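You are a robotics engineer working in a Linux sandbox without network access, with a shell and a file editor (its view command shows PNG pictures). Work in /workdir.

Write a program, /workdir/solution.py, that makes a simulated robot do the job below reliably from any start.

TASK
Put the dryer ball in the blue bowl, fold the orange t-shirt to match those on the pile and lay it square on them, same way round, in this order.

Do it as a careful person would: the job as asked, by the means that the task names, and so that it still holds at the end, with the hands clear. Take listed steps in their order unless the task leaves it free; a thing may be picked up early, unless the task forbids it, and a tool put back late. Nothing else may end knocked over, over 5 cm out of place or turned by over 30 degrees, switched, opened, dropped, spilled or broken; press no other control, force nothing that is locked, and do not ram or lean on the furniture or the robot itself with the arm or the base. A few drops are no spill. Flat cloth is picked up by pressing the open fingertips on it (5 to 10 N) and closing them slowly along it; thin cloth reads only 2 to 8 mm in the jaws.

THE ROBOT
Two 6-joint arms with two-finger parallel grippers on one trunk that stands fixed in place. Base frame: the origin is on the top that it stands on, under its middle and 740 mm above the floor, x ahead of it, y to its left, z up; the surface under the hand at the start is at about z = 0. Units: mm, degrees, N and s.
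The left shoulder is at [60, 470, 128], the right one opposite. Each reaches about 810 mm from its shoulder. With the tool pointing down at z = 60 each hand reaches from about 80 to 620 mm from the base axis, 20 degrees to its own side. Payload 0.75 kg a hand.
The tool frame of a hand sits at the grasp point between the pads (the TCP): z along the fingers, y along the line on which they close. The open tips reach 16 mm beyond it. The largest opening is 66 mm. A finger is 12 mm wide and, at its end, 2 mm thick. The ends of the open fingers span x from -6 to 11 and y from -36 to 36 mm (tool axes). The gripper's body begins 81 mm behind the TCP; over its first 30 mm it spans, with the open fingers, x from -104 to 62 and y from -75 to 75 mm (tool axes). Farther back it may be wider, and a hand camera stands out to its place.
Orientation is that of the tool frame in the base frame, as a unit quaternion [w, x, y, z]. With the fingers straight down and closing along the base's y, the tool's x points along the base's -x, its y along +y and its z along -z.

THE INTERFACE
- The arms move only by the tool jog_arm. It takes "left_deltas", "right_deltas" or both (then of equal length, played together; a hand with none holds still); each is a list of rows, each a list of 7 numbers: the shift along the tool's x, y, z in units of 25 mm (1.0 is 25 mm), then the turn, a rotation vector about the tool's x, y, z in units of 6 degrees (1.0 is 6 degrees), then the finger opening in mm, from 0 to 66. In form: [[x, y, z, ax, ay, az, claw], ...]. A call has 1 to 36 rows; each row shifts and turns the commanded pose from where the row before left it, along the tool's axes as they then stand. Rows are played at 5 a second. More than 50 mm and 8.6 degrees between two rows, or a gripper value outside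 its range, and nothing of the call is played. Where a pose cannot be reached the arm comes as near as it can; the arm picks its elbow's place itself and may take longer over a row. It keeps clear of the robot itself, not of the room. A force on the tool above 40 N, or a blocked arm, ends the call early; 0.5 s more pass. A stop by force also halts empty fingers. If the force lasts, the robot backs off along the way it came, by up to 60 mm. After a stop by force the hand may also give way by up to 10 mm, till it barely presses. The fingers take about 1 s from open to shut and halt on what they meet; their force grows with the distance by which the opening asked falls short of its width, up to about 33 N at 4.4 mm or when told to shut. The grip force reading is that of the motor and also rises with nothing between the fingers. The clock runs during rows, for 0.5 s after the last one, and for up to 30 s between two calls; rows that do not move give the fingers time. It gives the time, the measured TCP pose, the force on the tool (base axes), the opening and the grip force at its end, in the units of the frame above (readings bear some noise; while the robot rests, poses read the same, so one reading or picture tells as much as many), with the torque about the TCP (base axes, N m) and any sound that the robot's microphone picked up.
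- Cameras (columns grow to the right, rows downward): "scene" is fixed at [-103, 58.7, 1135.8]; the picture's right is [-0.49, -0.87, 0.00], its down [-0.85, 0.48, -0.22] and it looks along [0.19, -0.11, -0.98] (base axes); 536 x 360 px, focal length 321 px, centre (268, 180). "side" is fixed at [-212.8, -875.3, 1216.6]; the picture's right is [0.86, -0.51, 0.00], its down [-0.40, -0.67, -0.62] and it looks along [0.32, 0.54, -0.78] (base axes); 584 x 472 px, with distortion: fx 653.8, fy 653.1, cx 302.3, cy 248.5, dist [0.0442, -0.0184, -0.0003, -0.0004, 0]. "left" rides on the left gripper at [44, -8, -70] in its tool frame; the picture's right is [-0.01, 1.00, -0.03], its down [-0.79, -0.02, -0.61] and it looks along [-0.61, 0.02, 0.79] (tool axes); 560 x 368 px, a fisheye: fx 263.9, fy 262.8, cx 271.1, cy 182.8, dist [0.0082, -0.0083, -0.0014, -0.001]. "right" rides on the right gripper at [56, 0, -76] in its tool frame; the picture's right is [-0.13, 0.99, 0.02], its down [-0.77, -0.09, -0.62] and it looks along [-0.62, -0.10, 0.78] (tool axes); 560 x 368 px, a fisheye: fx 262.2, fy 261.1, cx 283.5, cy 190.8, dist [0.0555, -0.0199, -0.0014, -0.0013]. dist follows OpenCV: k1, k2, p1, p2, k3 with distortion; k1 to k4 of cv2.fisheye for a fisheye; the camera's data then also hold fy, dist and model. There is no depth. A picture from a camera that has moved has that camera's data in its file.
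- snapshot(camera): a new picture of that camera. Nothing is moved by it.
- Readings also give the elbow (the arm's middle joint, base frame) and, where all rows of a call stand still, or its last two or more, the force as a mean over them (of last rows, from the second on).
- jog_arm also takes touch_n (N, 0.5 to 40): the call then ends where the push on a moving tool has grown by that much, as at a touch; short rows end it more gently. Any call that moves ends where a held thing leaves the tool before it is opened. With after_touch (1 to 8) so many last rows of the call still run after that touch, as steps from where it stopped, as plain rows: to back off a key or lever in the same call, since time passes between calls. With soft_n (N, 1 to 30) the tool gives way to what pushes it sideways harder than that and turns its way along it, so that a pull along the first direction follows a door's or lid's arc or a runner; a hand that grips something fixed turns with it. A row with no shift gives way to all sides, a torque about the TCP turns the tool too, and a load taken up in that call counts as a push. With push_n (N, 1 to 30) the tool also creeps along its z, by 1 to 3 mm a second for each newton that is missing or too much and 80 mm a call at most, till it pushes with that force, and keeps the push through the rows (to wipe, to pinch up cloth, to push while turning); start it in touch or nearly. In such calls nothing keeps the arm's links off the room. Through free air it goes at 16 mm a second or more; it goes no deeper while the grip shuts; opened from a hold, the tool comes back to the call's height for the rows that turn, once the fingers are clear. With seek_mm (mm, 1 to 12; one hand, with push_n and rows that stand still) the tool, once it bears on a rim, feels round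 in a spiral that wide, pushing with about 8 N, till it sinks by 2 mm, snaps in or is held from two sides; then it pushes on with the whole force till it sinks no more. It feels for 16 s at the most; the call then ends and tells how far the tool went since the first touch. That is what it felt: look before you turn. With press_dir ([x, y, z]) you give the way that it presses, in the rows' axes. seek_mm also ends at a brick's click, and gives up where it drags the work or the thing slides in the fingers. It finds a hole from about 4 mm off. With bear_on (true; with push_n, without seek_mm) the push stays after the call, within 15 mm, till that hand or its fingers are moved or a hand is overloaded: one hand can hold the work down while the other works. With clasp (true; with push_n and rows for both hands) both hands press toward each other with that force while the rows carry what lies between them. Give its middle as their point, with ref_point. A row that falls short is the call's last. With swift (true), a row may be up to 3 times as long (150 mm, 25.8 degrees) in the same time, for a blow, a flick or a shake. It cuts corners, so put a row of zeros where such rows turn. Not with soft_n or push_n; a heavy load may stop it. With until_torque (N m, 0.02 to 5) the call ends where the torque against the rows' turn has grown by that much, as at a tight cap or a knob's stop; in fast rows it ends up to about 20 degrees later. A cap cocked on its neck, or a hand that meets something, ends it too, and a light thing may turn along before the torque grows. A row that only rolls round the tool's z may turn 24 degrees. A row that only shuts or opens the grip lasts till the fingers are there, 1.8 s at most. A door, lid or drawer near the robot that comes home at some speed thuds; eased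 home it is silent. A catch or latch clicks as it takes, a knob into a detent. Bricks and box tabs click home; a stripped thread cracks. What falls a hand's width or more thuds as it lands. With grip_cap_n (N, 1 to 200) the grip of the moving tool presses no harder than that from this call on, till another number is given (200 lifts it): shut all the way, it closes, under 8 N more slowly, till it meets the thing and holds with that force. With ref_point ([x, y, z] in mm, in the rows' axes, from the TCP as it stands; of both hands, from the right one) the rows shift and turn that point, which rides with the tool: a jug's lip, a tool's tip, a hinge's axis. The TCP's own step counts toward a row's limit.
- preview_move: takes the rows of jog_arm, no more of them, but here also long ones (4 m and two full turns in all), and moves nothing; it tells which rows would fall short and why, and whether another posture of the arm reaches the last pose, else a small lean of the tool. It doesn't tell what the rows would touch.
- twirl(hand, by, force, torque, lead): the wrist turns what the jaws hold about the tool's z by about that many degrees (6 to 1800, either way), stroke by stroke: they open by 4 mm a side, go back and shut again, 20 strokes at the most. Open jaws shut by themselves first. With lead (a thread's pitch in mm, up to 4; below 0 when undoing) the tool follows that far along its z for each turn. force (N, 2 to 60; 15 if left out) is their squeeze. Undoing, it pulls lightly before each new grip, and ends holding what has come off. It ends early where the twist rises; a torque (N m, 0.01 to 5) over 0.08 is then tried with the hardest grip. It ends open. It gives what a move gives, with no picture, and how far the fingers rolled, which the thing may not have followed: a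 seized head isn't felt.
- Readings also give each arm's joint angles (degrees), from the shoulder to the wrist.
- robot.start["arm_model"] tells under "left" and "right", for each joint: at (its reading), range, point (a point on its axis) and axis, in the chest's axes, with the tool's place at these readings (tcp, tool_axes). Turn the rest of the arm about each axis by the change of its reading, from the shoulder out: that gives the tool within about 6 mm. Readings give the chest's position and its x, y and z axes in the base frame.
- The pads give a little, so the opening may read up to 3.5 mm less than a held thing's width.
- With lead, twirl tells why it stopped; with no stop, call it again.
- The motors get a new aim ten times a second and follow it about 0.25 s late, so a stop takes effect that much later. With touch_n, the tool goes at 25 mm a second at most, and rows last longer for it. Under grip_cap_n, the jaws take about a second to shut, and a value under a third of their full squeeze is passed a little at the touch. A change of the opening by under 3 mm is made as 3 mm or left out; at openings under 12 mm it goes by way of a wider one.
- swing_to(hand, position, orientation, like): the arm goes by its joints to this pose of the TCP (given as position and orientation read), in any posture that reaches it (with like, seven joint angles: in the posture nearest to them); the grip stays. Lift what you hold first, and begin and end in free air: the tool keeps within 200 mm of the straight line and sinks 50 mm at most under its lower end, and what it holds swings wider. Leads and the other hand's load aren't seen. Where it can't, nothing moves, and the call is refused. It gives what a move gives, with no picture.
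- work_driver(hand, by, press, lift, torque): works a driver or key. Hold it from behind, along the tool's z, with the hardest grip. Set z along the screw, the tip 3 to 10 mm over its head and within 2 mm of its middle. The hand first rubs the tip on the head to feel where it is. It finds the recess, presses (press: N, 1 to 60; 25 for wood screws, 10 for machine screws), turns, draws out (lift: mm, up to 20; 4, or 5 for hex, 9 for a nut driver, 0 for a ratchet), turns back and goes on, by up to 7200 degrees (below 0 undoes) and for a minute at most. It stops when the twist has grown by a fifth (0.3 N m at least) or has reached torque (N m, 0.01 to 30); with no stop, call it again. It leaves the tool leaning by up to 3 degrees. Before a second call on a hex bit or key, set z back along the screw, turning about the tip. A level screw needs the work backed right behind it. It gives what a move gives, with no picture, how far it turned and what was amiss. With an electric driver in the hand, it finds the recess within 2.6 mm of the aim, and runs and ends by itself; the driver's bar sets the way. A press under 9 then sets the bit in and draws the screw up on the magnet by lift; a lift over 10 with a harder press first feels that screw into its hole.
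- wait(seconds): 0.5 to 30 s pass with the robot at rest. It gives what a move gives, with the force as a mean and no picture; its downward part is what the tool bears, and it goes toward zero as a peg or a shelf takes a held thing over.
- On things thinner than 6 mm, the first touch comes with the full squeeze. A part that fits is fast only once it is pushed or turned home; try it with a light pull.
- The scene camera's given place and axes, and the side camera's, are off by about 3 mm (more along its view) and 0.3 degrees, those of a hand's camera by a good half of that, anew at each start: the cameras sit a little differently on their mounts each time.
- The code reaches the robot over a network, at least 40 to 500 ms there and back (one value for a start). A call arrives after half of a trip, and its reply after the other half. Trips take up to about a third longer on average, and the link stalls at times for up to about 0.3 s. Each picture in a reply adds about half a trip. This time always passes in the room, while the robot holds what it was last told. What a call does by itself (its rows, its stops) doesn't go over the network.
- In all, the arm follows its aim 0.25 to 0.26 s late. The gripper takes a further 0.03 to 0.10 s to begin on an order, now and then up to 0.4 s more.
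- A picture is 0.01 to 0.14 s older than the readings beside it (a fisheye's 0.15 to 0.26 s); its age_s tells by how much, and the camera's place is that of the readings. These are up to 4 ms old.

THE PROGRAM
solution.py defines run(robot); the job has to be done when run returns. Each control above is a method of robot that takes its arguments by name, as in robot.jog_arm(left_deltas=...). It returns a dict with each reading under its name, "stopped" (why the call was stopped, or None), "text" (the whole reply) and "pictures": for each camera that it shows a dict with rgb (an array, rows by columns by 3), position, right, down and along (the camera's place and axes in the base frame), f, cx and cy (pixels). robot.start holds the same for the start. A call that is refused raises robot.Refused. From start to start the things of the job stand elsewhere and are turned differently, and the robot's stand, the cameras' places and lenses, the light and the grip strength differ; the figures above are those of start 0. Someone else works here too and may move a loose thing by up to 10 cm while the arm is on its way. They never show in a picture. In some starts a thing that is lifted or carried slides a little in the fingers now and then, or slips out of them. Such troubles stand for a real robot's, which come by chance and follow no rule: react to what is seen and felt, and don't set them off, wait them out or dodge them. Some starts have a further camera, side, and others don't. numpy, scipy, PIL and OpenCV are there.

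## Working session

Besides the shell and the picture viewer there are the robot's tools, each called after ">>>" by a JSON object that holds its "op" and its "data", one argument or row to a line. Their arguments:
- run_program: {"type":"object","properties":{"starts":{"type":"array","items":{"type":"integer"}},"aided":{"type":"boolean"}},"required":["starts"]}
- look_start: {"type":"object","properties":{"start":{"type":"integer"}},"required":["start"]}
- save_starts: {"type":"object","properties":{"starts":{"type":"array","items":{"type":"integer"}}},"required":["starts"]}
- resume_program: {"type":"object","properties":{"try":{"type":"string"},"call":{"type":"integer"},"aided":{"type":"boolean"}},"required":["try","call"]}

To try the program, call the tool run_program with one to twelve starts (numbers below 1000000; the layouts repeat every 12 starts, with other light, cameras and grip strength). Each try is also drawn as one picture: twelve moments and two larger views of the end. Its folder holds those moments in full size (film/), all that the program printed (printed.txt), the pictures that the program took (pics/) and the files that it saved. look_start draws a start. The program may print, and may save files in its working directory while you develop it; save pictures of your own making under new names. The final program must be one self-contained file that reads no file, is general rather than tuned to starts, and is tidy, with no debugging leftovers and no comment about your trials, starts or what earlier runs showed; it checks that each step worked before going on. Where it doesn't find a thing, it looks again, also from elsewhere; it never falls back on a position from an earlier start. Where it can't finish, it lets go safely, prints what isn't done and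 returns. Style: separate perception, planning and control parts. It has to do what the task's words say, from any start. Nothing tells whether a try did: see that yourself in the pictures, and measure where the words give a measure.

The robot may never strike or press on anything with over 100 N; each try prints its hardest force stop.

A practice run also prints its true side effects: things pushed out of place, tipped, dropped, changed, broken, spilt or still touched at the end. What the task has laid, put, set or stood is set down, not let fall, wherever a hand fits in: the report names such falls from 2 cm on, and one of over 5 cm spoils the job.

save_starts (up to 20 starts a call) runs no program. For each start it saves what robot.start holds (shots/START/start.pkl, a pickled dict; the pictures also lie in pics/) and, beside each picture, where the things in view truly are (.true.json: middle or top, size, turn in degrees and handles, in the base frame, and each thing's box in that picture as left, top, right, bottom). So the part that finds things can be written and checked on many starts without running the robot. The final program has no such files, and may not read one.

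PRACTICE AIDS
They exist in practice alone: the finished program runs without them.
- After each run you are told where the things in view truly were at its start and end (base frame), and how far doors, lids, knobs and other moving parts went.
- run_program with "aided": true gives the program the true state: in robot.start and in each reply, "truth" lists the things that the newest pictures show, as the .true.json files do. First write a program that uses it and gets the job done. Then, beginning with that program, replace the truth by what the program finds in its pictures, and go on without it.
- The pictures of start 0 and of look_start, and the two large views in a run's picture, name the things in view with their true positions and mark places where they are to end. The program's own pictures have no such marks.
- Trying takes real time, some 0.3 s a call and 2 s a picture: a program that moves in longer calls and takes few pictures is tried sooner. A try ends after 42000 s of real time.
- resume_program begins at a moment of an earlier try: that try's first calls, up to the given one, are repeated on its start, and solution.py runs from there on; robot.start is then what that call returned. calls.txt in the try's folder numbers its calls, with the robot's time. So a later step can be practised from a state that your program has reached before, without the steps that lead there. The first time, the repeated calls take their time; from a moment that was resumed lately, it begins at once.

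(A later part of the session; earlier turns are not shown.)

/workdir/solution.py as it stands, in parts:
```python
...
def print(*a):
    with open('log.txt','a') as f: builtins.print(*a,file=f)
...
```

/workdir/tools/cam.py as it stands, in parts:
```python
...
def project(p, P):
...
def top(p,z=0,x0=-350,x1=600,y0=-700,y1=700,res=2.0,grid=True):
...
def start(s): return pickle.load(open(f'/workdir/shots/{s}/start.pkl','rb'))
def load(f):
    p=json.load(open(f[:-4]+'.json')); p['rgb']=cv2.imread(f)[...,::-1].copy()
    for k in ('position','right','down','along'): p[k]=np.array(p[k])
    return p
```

View /workdir/v/a.png

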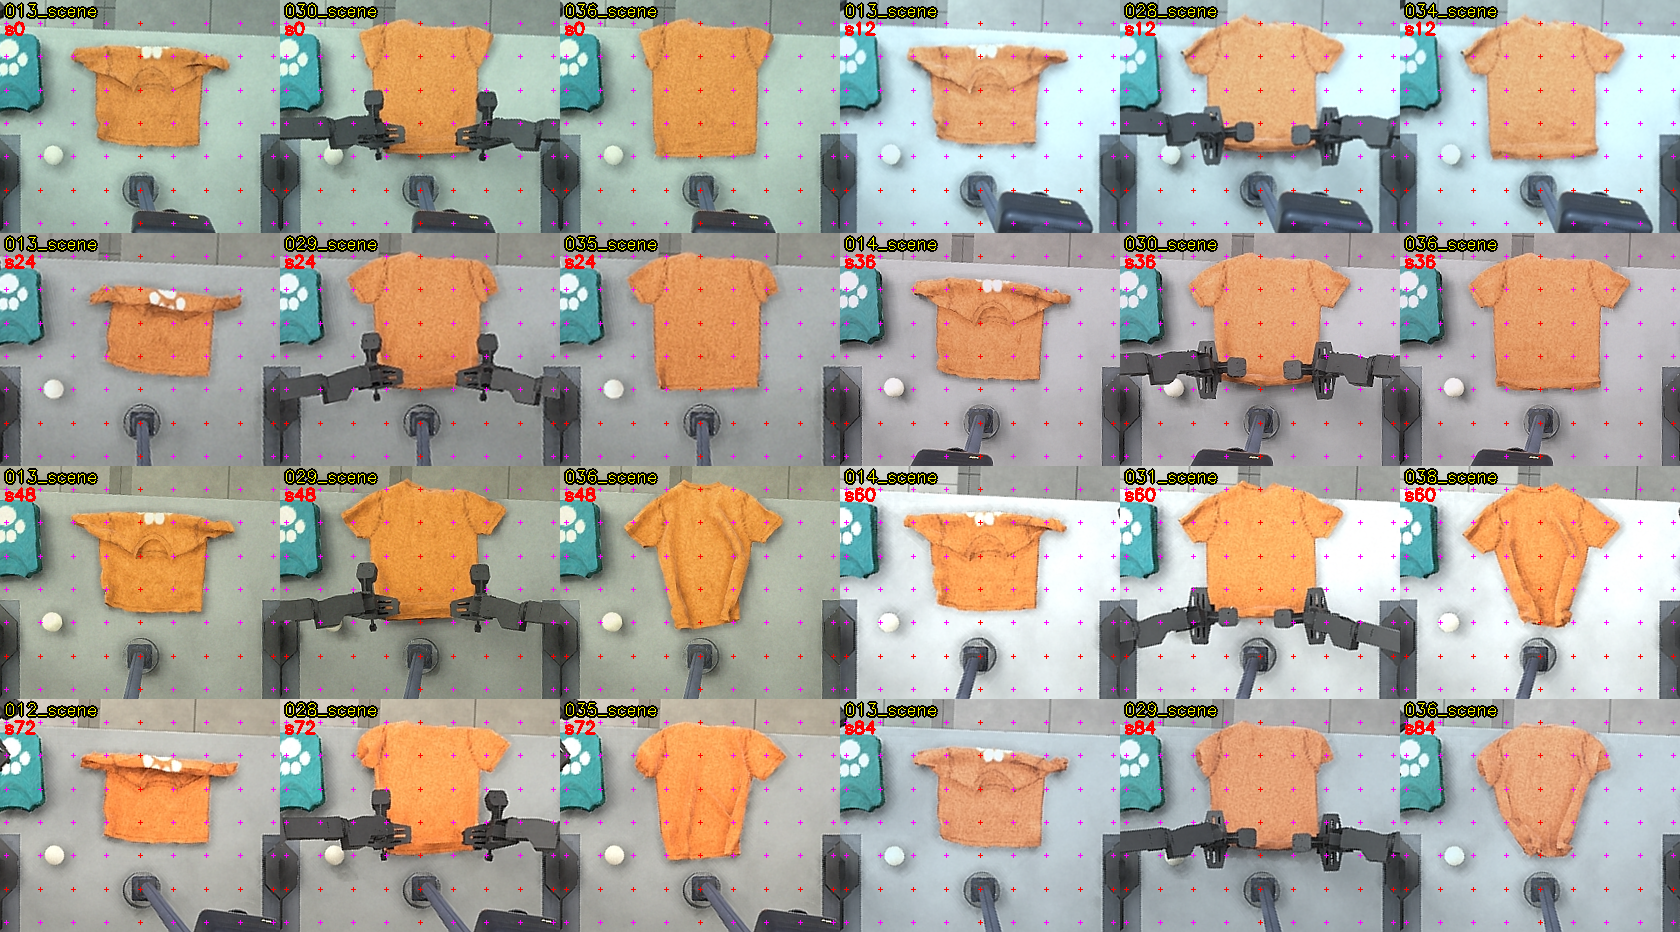

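```bash
cd /workdir; python3 tools/mm.py 5:12,36,48,60,0,72 scene,side 6:8 420; cat runs/005_start12/log.txt | cut -c1-190; for s in 1 5 6 8; do echo s$s; grep -e BALL -e '!!' runs/005_start$s/log.txt | sed 's/BALL//' | cut -d']' -f1 | tr -s ' ' | tr '\n' ' '; echo; grep jaws runs/005_start$s/log.txt | cut -c1-100; done
```

```text
[1 4s/3] go | l [226.3 -13.5  72.5] e[ 1.3 -1.5  2.5] F[ 2. -6.  2.] w49.5 g0.1 | r [ 366.7 -186.5   69.5] e[-1.3 -3.5 -0.5] F[-4. -5.  0.] w49.9 g0.1 
[2 6s/16] down | l [226.8 -13.1   3.2] e[ 1.8 -1.1  7.7] F[ 1. -2.  3.] w49.5 g0.1 | r [ 370.4 -182.5    3.5] e[2.4 0.5 5.1] F[2. 1. 6.] w49.9 g0.1 
[3 6s/23] fix | l [ 2.271e+02 -1.450e+01  2.000e-01] e[ 2.1 -2.5 10.4] F[ 1. -2.  7.] w49.3 g0.0 | r [ 371.1 -181.8    3.3] e[3.1 1.2 6.9] F[ 1.  1. 10.] w49.7 g0.1 
[4 9s/72] jaws | l [229.9 -14.4   0.6] e[ 4.9 -2.4 10.8] F[1. 1. 8.] w4.4 g31.8 | r [ 370.8 -181.5    2.5] e[2.8 1.5 6.1] F[1. 2. 8.] w4.2 g31.9 
[5 11s/102] go | l [258.2  29.9 137.9] e[ -1.8  -0.1 -12.1] F[ 2. -2. -5.] w4.2 g32.3 | r [ 338.3 -213.3  138.7] e[ -1.7  -3.3 -11.3] F[-0.  0. -5.] w4.2 g32.4 
[6 16s/196] go | l [380.3 190.6  21. ] e[ 0.3 -4.4  6. ] F[ 1. -0.  3.] w4.0 g32.3 | r [ 379.7 -236.5   20.1] e[-0.3 -1.5  5.1] F[1. 0. 4.] w4.2 g32.0 
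[7 18s/215] jaws | l [380.7 191.5  19.4] e[ 0.7 -3.5  4.4] F[0. 0. 3.] w40.0 g0.1 | r [ 380.2 -237.4   19.4] e[ 0.2 -2.4  4.4] F[1. 0. 3.] w40.0 g0.1 
[8 21s/241] away | l [298.1 400.3 194.8] e[-1.9  0.3 -5.2] F[ 0. -0. -4.] w40.0 g0.0 | r [ 298.2 -438.2  192.8] e[-1.8  1.8 -7.2] F[-0.  0. -5.] w40.0 g0.0 
   shirt 10 [[139, -167, 7], [158, 125, 16], [384, 193, 10], [382, -257, 1]] neck [297.0, -25.0, 5.0] open 0.65 top 29.0
[11 24s/245] go | l [170.2 109.7  52.1] e[-1.6  3.6  2.1] F[-3.  6. -0.] w34.1 g0.1 | r [ 157.  -159.3   44.9] e[ 1.8 -9.3 -5.1] F[-2. -6.  0.] w34.1 g0.1 
[12 25s/258] down | l [172.3 104.2   4.7] e[ 0.5 -1.8  5.3] F[-0. -2.  3.] w34.1 g0.0 | r [ 159.4 -150.4    4.3] e[ 4.2 -0.4  3.9] F[ 0. -1. 14.] w34.1 g0.2 
[13 26s/270] fix | l [172.3 104.2   1.2] e[ 0.5 -1.9  4.5] F[-1.  1.  5.] w34.1 g0.1 | r [ 159.4 -150.4    4.3] e[ 4.2 -0.4  2.3] F[-1. -2. 11.] w34.1 g0.8 
[14 27s/279] fix | l [172.7 103.6   1.1] e[ 0.9 -2.5  6.4] F[-0.  2.  7.] w34.1 g0.3 | r [ 159.4 -150.4    4.3] e[ 4.2 -0.4  2.3] F[-1. -2. 11.] w34.1 g0.1 
[15 29s/309] jaws | l [174.1 104.    0.7] e[ 2.3 -2.1  6. ] F[-1.  4.  6.] w3.3 g31.4 | r [ 158.9 -150.3    4. ] e[ 3.7 -0.3  2. ] F[1. 0. 7.] w3.1 g31.9 
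   shirt 17 [[156, -168, 0], [171, 120, 10], [383, 193, 10], [375, -258, 1]] neck [290.0, -24.0, 5.0] open 0.64 top 29.0
[18 32s/357] go | l [397.7 119.8 469.7] e[-2.3  2.3 -0.3] F[ -7.   6. -10.] w3.1 g32.7 | r [ 397.1 -158.1  467.9] e[-2.9 -0.6 -2.1] F[ -6.  -5. -12.] w3.1 g31.5 
   shirt 20 [[400, -165, 447], [394, 137, 461], [428, 218, 187], [396, -207, 147]] neck [443.0, -3.0, 87.0] open 0.19 top 481.0
[21 38s/427] go | l [125.5 117.1  32.6] e[ 0.5 -0.4 -2.4] F[ 2. -8. -2.] w3.1 g32.2 | r [ 127.5 -160.    31.3] e[ 2.5 -2.5 -3.7] F[ 2.  8. -1.] w2.9 g31.3 
   shirt 23 [[127, -176, 18], [123, 135, 39], [405, 217, 19], [433, -245, 14]] neck [506.0, -6.0, -10.0] open 0.91 top 46.0
[24 39s/442] go | l [122.4 115.4  15.2] e[ 2.4 -2.1  5.2] F[ 0. -0.  3.] w3.1 g31.8 | r [ 124.5 -157.9   11.9] e[ 4.5 -0.4  1.9] F[1. 0. 4.] w2.9 g31.5 
[25 40s/457] jaws | l [120.8 115.8  13.5] e[ 0.8 -1.7  3.5] F[ 1. -3.  3.] w30.1 g0.1 | r [ 123.  -158.6   10. ] e[ 3.  -1.1  0. ] F[0. 2. 3.] w29.9 g0.0 
[26 43s/470] away | l [299.9 401.7 197.6] e[-0.1  1.7 -2.4] F[-5.  1. -4.] w30.1 g0.0 | r [ 298.6 -439.8  197.6] e[-1.4  0.2 -2.4] F[-5.  0. -4.] w29.9 g0.1 
   shirt 28 [[105, -174, 1], [94, 134, 10], [405, 217, 19], [433, -245, 15]] neck [506.0, -6.0, -11.0] open 0.95 top 25.0
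s1
 [-14.4 3.3 0.5  [-6.7 5.3 3.1  [-7.7 6.4 1.4  [-11.6 7.2 0.9  [-4.1 1.2 2.5  [-5.9 0.7 3.1  [-16.7 8.4 2.   [-8.7 -1.4 4.7  [-8.3 0.2 0.2  [-15.1 6.1 0.2  [-6.1 0.5 1.2  [-13.1 5.6 3.6  [-6.3 -0.4 3.1  [-12. 5.6 0.9  [-6.4 6.3 2.   [-11.6 4.9 2.9  [-13.6 4.9 0.9  [-6.5 2.9 2.8  [-8.5 2.7 0.9  [-8.5 4.9 2.9  [-16.4 5. 0.4  [-9.6 2.6 0.8  [-9.7 7.6 1.3  [-6.5 1.3 0.4 
[10 11s/13] jaws | l [ 60.5 201.9  10.9] e[ 4.5  0.9 -1.1] F[-0. -2.  7.] w50.8 g10.0 | r [ 329.5 -4
[62 96s/120] jaws | l [ 60.7 202.3  10.8] e[ 4.7  1.3 -1.2] F[1. 2. 0.] w65.8 g0.1 | r [ 459.4 -408.
s5
 [-0.7 1.9 -0.4  [-0.9 2.9 -0.5  [2.1 5.5 0.7  [-1.2 2.3 4.7  [-4.2 5.7 -0.5  [ 1.8 1.1 -3.   [-1.3 1.4 -1.1  [-3.9 7.4 -5.4  [-7.7 4.1 -7.   [-2.2 4.9 -6.5  [-2.8 1.9 -6.4  [ 1.1 1.7 -5.2  [ 1.9 1.4 -8.3  [-7.6 6.1 -9.7  [ -0.4 0.8 -17.4  [ -1.1 5.3 -18.7  [ -7.5 4.2 -18.9  [ 1.1 1. -16.8  [ -2.6 5.2 -21.3  [ -6.8 5.8 -23.1  [ 0.9 5.7 -24.8  [ -0.7 4. -24.3  [-10.1 4.4 -24.   [ -8.4 4. -24.1 
[10 14s/13] jaws | l [ 72.4 264.3  12.1] e[ 0.4 -3.7  2.1] F[ 1. -3.  1.] w52.0 g9.9 | r [ 329.3 -39
[62 114s/137] jaws | l [ 74.3 264.9  12.7] e[ 2.3 -3.1  2.7] F[-0. -2.  0.] w65.6 g0.1 | r [ 340.6 -
s6
 [0.5 0.1 8.5  [1.8 2.2 5.9  [0.8 1.5 6.9  [-0.9 2.7 6.6  [-0.4 1.6 8.   [-2.4 2.3 7.7  [2. 3.1 6.5  [1.2 2.1 6.4  [-1. 2.1 6.8  [ 0.6 -1.5 8.9  [3.5 1.8 6.9  [3.1 0.6 7.9  [-3.6 1.2 4.5  [-1.1 2.5 5.   [0.2 2.2 5.4  [-2.6 4.3 5.3  [-1.2 2.7 5.1  [2.1 2.6 6.2  [-0.4 1.5 7.4  [-1.4 2.2 5.9  [-1.6 3.7 4.9  [1.2 1.1 6.6  [-1.3 2.8 4.5  [2. 2.4 6.4 
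[10 10s/12] jaws | l [ 24.4 184.1   6.4] e[ 1.4 -2.9  3.4] F[-0. -0.  9.] w54.0 g11.8 | r [ 330.5 -4
[62 81s/101] jaws | l [ 24.6 186.2   6.7] e[ 1.6 -0.8  3.7] F[-1. -1.  3.] w65.7 g0.0 | r [ 372.1 -3
s8
 [2.8 1.7 2.2  [3.3 0.9 3.7  [4.6 2. 3.1  [ 3.6 -2.1 4.6  [3.9 0.9 4.1  [3.4 1.4 3.3  [ 4.2 -1.9 4.5  [2.5 0.1 3.5  [ 2. -2.7 4.7  [ 6.9 -2.1 4.6  [ 5.3 -3.8 5.   [ 2.4 -0.5 2.9  [ 3.5 -0.2 3.9  [ 3.2 -0.4 3.8  [ 6.7 -2.2 0.5  [ 4.8 -2.4 -0.9  [ 6.6 -2.9 -7.2  [ 9.4 -1.9 -6.   [ 4.8 -0.8 -7.9  [ 5.4 -1.3 -7.1  [ 4. -0.1 -7.8  [ 6.8 -2.2 -13.9  [ 5.7 -1.7 -17.6  [ 5. 0.7 -18.  
[10 12s/12] jaws | l [ 14.1 202.2  12. ] e[ 3.1 -1.8  1. ] F[-1. -2.  8.] w51.6 g9.2 | r [ 330.7 -39
[62 96s/114] jaws | l [ 12.8 200.6  12.8] e[ 1.8 -3.4  1.8] F[-1. -2.  3.] w66.0 g0.1 | r [ 445.9 -4
```

View /workdir/v/a.png

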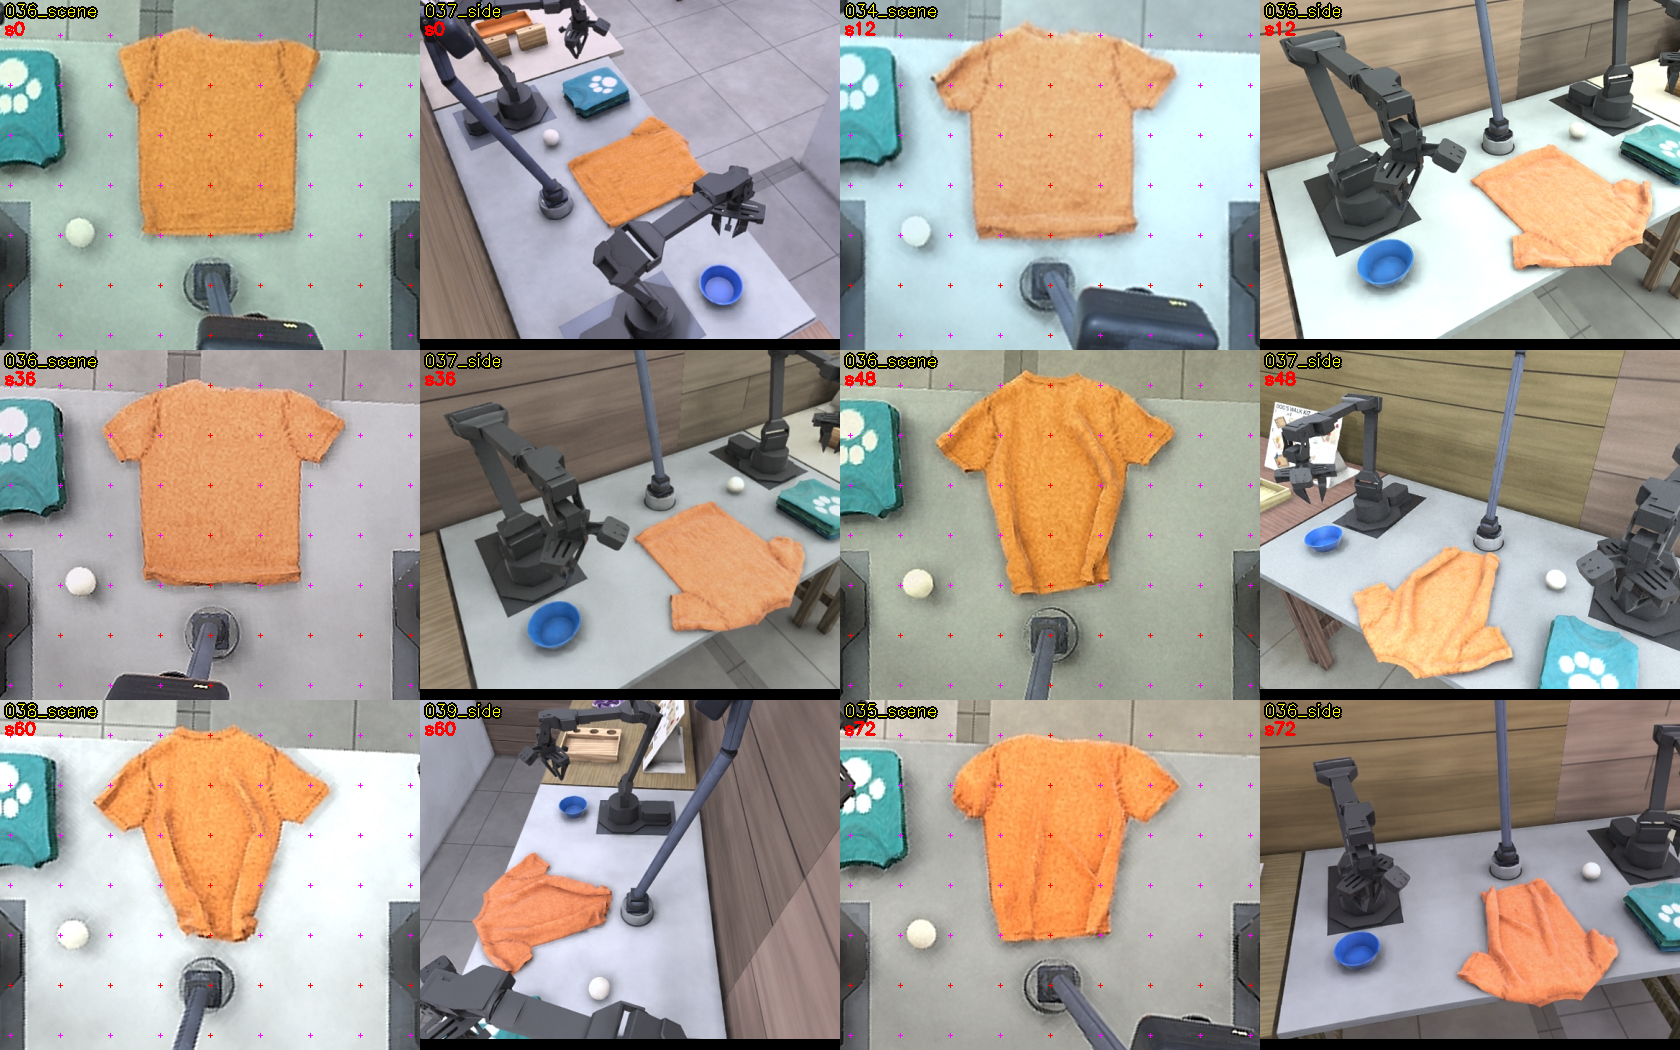

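```bash
cd /workdir
cat > tools/fitarm.py <<'EOF'
import sys,pickle,glob; sys.path.insert(0,'/workdir/tools')
from cam import *
from scipy.spatial.transform import Rotation as Rot
np.set_printoptions(suppress=True,precision=2,linewidth=160)
def fk(m,q):
    P=np.array(m['point'],float)+[0,0,128]; A=np.array(m['axis'],float); t=np.array(m['tcp'])+[0,0,128]; R=np.array(m['tool_axes']).T
    for i in (0,1,3,4,5,6):
        r=Rot.from_rotvec(A[i]*np.radians(q[i]-m['at'][i])); o=P[i].copy()
        P[i+1:]=o+r.apply(P[i+1:]-o) if i<6 else P[i+1:]; A[i+1:]=r.apply(A[i+1:]) if i<6 else A[i+1:]; t=o+r.apply(t-o); R=r.as_matrix()@R
    I=[0,1,3,4,5,6]
    return t,R,np.vstack([np.cross(A[I],t-P[I]).T,A[I].T])
if __name__=='__main__':
  for s in (1,6,8,5):
    m=start(s)['arm_model']; rec=pickle.load(open(f'/workdir/runs/005_start{s}/ball.pkl','rb'))
    if s in(8,5): rec=rec[:13 if s==8 else 7]
    A=[];y=[]
    for P,R,t,q in rec:
        _,_,J=fk(m['left'],q); A.append(np.hstack([J[:3,:5]*np.pi/180,R,np.eye(3)])); y.append(t['centre']-P)
    A=np.vstack(A);y=np.concatenate(y)
    for n in (8,11):
        x=np.linalg.lstsq(np.vstack([A[:,:n],np.eye(n)*0.2]),np.r_[y,np.zeros(n)],rcond=None)[0]; print(s,x,(A[:,:n]@x-y).reshape(-1,3).std(0))
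    D=pickle.load(open(f'/workdir/runs/005_start{s}/data.pkl','rb'))
    for h in ('left','right'):
        E=[];T=[]
        for c,r,n in D:
            t,R,J=fk(m[h],r[h+'_joint angles']); q=r[h+'_orientation']; Rm=Rot.from_quat([*q[1:],q[0]])
            e=np.r_[r[h+'_position']-c[h][0],(Rm*Rot.from_matrix(c[h][1]).inv()).as_rotvec()]
            E.append(np.linalg.solve(J,e)); T.append(J.T@np.r_[np.array(r[h+'_ft_force'])/1000,r[h+'_ft_torque']])
        E=np.array(E);T=np.array(T)
        print('  ',h,'K',np.array([1/np.polyfit(T[:,j],E[:,j],1)[0] for j in range(6)]),'corr',np.array([np.corrcoef(T[:,j],E[:,j])[0,1] for j in range(6)]),'fric',np.median(abs(T),0))
EOF
python3 tools/fitarm.py
```

```text
1 [ -0.38   0.4   -0.26  -0.77   1.38 -13.03   0.4    0.29] [0.79 1.42 1.38]
1 [  0.15   0.03   0.11  -0.41   2.   -12.96  -0.16  -0.53   7.05  -0.13  -0.62] [0.3  0.29 0.38]
   left K [  414.96 -2078.25   416.95   277.16  4316.79    31.04] corr [ 0.11 -0.05  0.6   0.07  0.05  0.13] fric [0.19 0.69 2.16 0.06 1.11 0.03]
   right K [ 570.28  332.05  229.46  134.06 -564.84   21.39] corr [ 0.1   0.23  0.86  0.33 -0.3   0.23] fric [0.11 0.46 1.97 0.07 0.93 0.02]
6 [ 0.29  0.08 -0.07 -1.5   0.37 -0.73  0.05  6.11] [0.5  0.95 1.13]
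6 [ 0.49  0.01 -0.04 -1.41  1.08 -0.8   0.16  4.77  3.35 -1.23 -1.  ] [0.55 0.57 0.72]
   left K [-196.25  547.32  442.38   61.93 1171.25   13.98] corr [-0.11  0.13  0.57  0.09  0.19  0.13] fric [0.13 0.66 1.89 0.05 1.19 0.02]
   right K [ 273.6   267.    357.58  124.47 -351.13   27.4 ] corr [ 0.12  0.31  0.8   0.25 -0.52  0.19] fric [0.13 0.54 2.2  0.11 1.04 0.02]
8 [ 0.65  0.29 -0.4  -1.57  0.09  4.96 -0.06  3.66] [0.45 0.3  0.43]
8 [ 0.62  0.21 -0.39 -1.9   0.34  4.98  0.07  2.78 -0.14 -1.79 -0.93] [0.25 0.28 0.23]
   left K [-1107.71   590.45   724.71   112.06  1146.8     26.11] corr [-0.08  0.19  0.39  0.11  0.16  0.28] fric [0.17 0.69 1.97 0.07 1.1  0.03]
   right K [ 167.52 -197.63  299.99  545.09 -740.03   10.24] corr [ 0.22 -0.31  0.88  0.05 -0.32  0.3 ] fric [0.12 0.37 1.99 0.1  1.03 0.01]
5 [-0.5   0.64 -1.19 -0.15  2.02 -2.97 -0.02  1.  ] [0.41 0.82 1.68]
5 [-0.28  0.52 -0.87  0.04  2.93 -2.95  0.07 -1.38  5.36 -1.69 -0.88] [0.29 0.12 0.96]
   left K [-118.64 -699.98  431.15 -110.49 1545.05    5.12] corr [-0.22 -0.16  0.59 -0.1   0.18  0.58] fric [0.16 0.61 1.9  0.08 1.05 0.02]
   right K [ 102.56 -192.13  409.64  353.13 -723.22  106.64] corr [ 0.35 -0.27  0.63  0.08 -0.26  0.04] fric [0.15 0.25 2.23 0.08 1.15 0.02]
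```

>>> {"op": "save_starts", "data": {
  "starts": [20,21,22,23,24,25,26,27,28,29,30,31,32,33,34,35,36,37,38,39]
}}

```text
shots/20: start.pkl, pics/000_scene.true.json, pics/000_right.true.json, pics/000_left.true.json, pics/000_side.true.json
shots/21: start.pkl, pics/000_scene.true.json, pics/000_right.true.json, pics/000_left.true.json, pics/000_side.true.json
shots/22: start.pkl, pics/000_scene.true.json, pics/000_right.true.json, pics/000_left.true.json, pics/000_side.true.json
shots/23: start.pkl, pics/000_scene.true.json, pics/000_right.true.json, pics/000_left.true.json, pics/000_side.true.json
shots/24: start.pkl, pics/000_scene.true.json, pics/000_right.true.json, pics/000_left.true.json, pics/000_side.true.json
shots/25: start.pkl, pics/000_scene.true.json, pics/000_right.true.json, pics/000_left.true.json, pics/000_side.true.json
shots/26: start.pkl, pics/000_scene.true.json, pics/000_right.true.json, pics/000_left.true.json, pics/000_side.true.json
shots/27: start.pkl, pics/000_scene.true.json, pics/000_right.true.json, pics/000_left.true.json, pics/000_side.true.json
shots/28: start.pkl, pics/000_scene.true.json, pics/000_right.true.json, pics/000_left.true.json, pics/000_side.true.json
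shots/29: start.pkl, pics/000_scene.true.json, pics/000_right.true.json, pics/000_left.true.json, pics/000_side.true.json
shots/30: start.pkl, pics/000_scene.true.json, pics/000_right.true.json, pics/000_left.true.json, pics/000_side.true.json
shots/31: start.pkl, pics/000_scene.true.json, pics/000_right.true.json, pics/000_left.true.json, pics/000_side.true.json
shots/32: start.pkl, pics/000_scene.true.json, pics/000_right.true.json, pics/000_left.true.json, pics/000_side.true.json
shots/33: start.pkl, pics/000_scene.true.json, pics/000_right.true.json, pics/000_left.true.json, pics/000_side.true.json
shots/34: start.pkl, pics/000_scene.true.json, pics/000_right.true.json, pics/000_left.true.json, pics/000_side.true.json
shots/35: start.pkl, pics/000_scene.true.json, pics/000_right.true.json, pics/000_left.true.json, pics/000_side.true.json
shots/36: start.pkl, pics/000_scene.true.json, pics/000_right.true.json, pics/000_left.true.json, pics/000_side.true.json
shots/37: start.pkl, pics/000_scene.true.json, pics/000_right.true.json, pics/000_left.true.json, pics/000_side.true.json
shots/38: start.pkl, pics/000_scene.true.json, pics/000_right.true.json, pics/000_left.true.json, pics/000_side.true.json
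shots/39: start.pkl, pics/000_scene.true.json, pics/000_right.true.json, pics/000_left.true.json, pics/000_side.true.json
```

>>> {"op": "save_starts", "data": {
  "starts": [40,41,42,43,44,45,46,47,48,49,50,51,52,53,54,55,56,57,58,59]
}}

```text
shots/40: start.pkl, pics/000_scene.true.json, pics/000_right.true.json, pics/000_left.true.json, pics/000_side.true.json
shots/41: start.pkl, pics/000_scene.true.json, pics/000_right.true.json, pics/000_left.true.json, pics/000_side.true.json
shots/42: start.pkl, pics/000_scene.true.json, pics/000_right.true.json, pics/000_left.true.json, pics/000_side.true.json
shots/43: start.pkl, pics/000_scene.true.json, pics/000_right.true.json, pics/000_left.true.json, pics/000_side.true.json
shots/44: start.pkl, pics/000_scene.true.json, pics/000_right.true.json, pics/000_left.true.json, pics/000_side.true.json
shots/45: start.pkl, pics/000_scene.true.json, pics/000_right.true.json, pics/000_left.true.json, pics/000_side.true.json
shots/46: start.pkl, pics/000_scene.true.json, pics/000_right.true.json, pics/000_left.true.json, pics/000_side.true.json
shots/47: start.pkl, pics/000_scene.true.json, pics/000_right.true.json, pics/000_left.true.json, pics/000_side.true.json
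shots/48: start.pkl, pics/000_scene.true.json, pics/000_right.true.json, pics/000_left.true.json, pics/000_side.true.json
shots/49: start.pkl, pics/000_scene.true.json, pics/000_right.true.json, pics/000_left.true.json, pics/000_side.true.json
shots/50: start.pkl, pics/000_scene.true.json, pics/000_right.true.json, pics/000_left.true.json, pics/000_side.true.json
shots/51: start.pkl, pics/000_scene.true.json, pics/000_right.true.json, pics/000_left.true.json, pics/000_side.true.json
shots/52: start.pkl, pics/000_scene.true.json, pics/000_right.true.json, pics/000_left.true.json, pics/000_side.true.json
shots/53: start.pkl, pics/000_scene.true.json, pics/000_right.true.json, pics/000_left.true.json, pics/000_side.true.json
shots/54: start.pkl, pics/000_scene.true.json, pics/000_right.true.json, pics/000_left.true.json, pics/000_side.true.json
shots/55: start.pkl, pics/000_scene.true.json, pics/000_right.true.json, pics/000_left.true.json, pics/000_side.true.json
shots/56: start.pkl, pics/000_scene.true.json, pics/000_right.true.json, pics/000_left.true.json, pics/000_side.true.json
shots/57: start.pkl, pics/000_scene.true.json, pics/000_right.true.json, pics/000_left.true.json, pics/000_side.true.json
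shots/58: start.pkl, pics/000_scene.true.json, pics/000_right.true.json, pics/000_left.true.json, pics/000_side.true.json
shots/59: start.pkl, pics/000_scene.true.json, pics/000_right.true.json, pics/000_left.true.json, pics/000_side.true.json
```

>>> {"op": "save_starts", "data": {
  "starts": [60,61,62,63,64,65,66,67,68,69,70,71,72,73,74,75,76,77,78,79]
}}

```text
shots/60: start.pkl, pics/000_scene.true.json, pics/000_right.true.json, pics/000_left.true.json, pics/000_side.true.json
shots/61: start.pkl, pics/000_scene.true.json, pics/000_right.true.json, pics/000_left.true.json, pics/000_side.true.json
shots/62: start.pkl, pics/000_scene.true.json, pics/000_right.true.json, pics/000_left.true.json, pics/000_side.true.json
shots/63: start.pkl, pics/000_scene.true.json, pics/000_right.true.json, pics/000_left.true.json, pics/000_side.true.json
shots/64: start.pkl, pics/000_scene.true.json, pics/000_right.true.json, pics/000_left.true.json, pics/000_side.true.json
shots/65: start.pkl, pics/000_scene.true.json, pics/000_right.true.json, pics/000_left.true.json, pics/000_side.true.json
shots/66: start.pkl, pics/000_scene.true.json, pics/000_right.true.json, pics/000_left.true.json, pics/000_side.true.json
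shots/67: start.pkl, pics/000_scene.true.json, pics/000_right.true.json, pics/000_left.true.json, pics/000_side.true.json
shots/68: start.pkl, pics/000_scene.true.json, pics/000_right.true.json, pics/000_left.true.json, pics/000_side.true.json
shots/69: start.pkl, pics/000_scene.true.json, pics/000_right.true.json, pics/000_left.true.json, pics/000_side.true.json
shots/70: start.pkl, pics/000_scene.true.json, pics/000_right.true.json, pics/000_left.true.json, pics/000_side.true.json
shots/71: start.pkl, pics/000_scene.true.json, pics/000_right.true.json, pics/000_left.true.json, pics/000_side.true.json
shots/72: start.pkl, pics/000_scene.true.json, pics/000_right.true.json, pics/000_left.true.json, pics/000_side.true.json
shots/73: start.pkl, pics/000_scene.true.json, pics/000_right.true.json, pics/000_left.true.json, pics/000_side.true.json
shots/74: start.pkl, pics/000_scene.true.json, pics/000_right.true.json, pics/000_left.true.json, pics/000_side.true.json
shots/75: start.pkl, pics/000_scene.true.json, pics/000_right.true.json, pics/000_left.true.json, pics/000_side.true.json
shots/76: start.pkl, pics/000_scene.true.json, pics/000_right.true.json, pics/000_left.true.json, pics/000_side.true.json
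shots/77: start.pkl, pics/000_scene.true.json, pics/000_right.true.json, pics/000_left.true.json, pics/000_side.true.json
shots/78: start.pkl, pics/000_scene.true.json, pics/000_right.true.json, pics/000_left.true.json, pics/000_side.true.json
shots/79: start.pkl, pics/000_scene.true.json, pics/000_right.true.json, pics/000_left.true.json, pics/000_side.true.json
```

```bash
cd /workdir
cd tools; python3 -c "
from cam import *
for s in range(80):
    d=start(s); p=d['pictures']['scene']
    def cov(x0,x1,y0,y1,z=0):
        X,Y=np.meshgrid(np.linspace(x0,x1,20),np.linspace(y0,y1,20)); uv=project(p,np.stack([X,Y,X*0+z],-1))
        return round(float(((uv>0)&(uv<[536,360])).all(-1).mean()),2)
    T=[t for f in ('scene','side','left') for t in json.load(open(f'../shots/{s%12}/pics/000_{f}.true.json'))['things']]
    c=max([t['centre'] for t in T if t['name'].startswith('fold')],key=lambda c:c[2])
    a=(cov(60,500,-260,220),cov(c[0]-120,c[0]+120,c[1]-100,c[1]+100,62))
    if min(a)<1 or len(d['pictures'])<4: print(s,a,len(d['pictures']),end='; ')
"
```

```text
5 (1.0, 0.97) 4; 9 (0.88, 0.74) 4; 11 (0.98, 0.8) 4; 16 (1.0, 0.76) 4; 20 (1.0, 0.92) 4; 32 (1.0, 0.0) 4; 42 (1.0, 0.31) 4; 51 (0.99, 1.0) 4; 55 (0.73, 0.0) 4; 56 (1.0, 0.83) 4; 59 (0.9, 1.0) 4; 66 (1.0, 0.3) 4; 77 (1.0, 0.95) 4; 78 (1.0, 0.51) 4; 
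```

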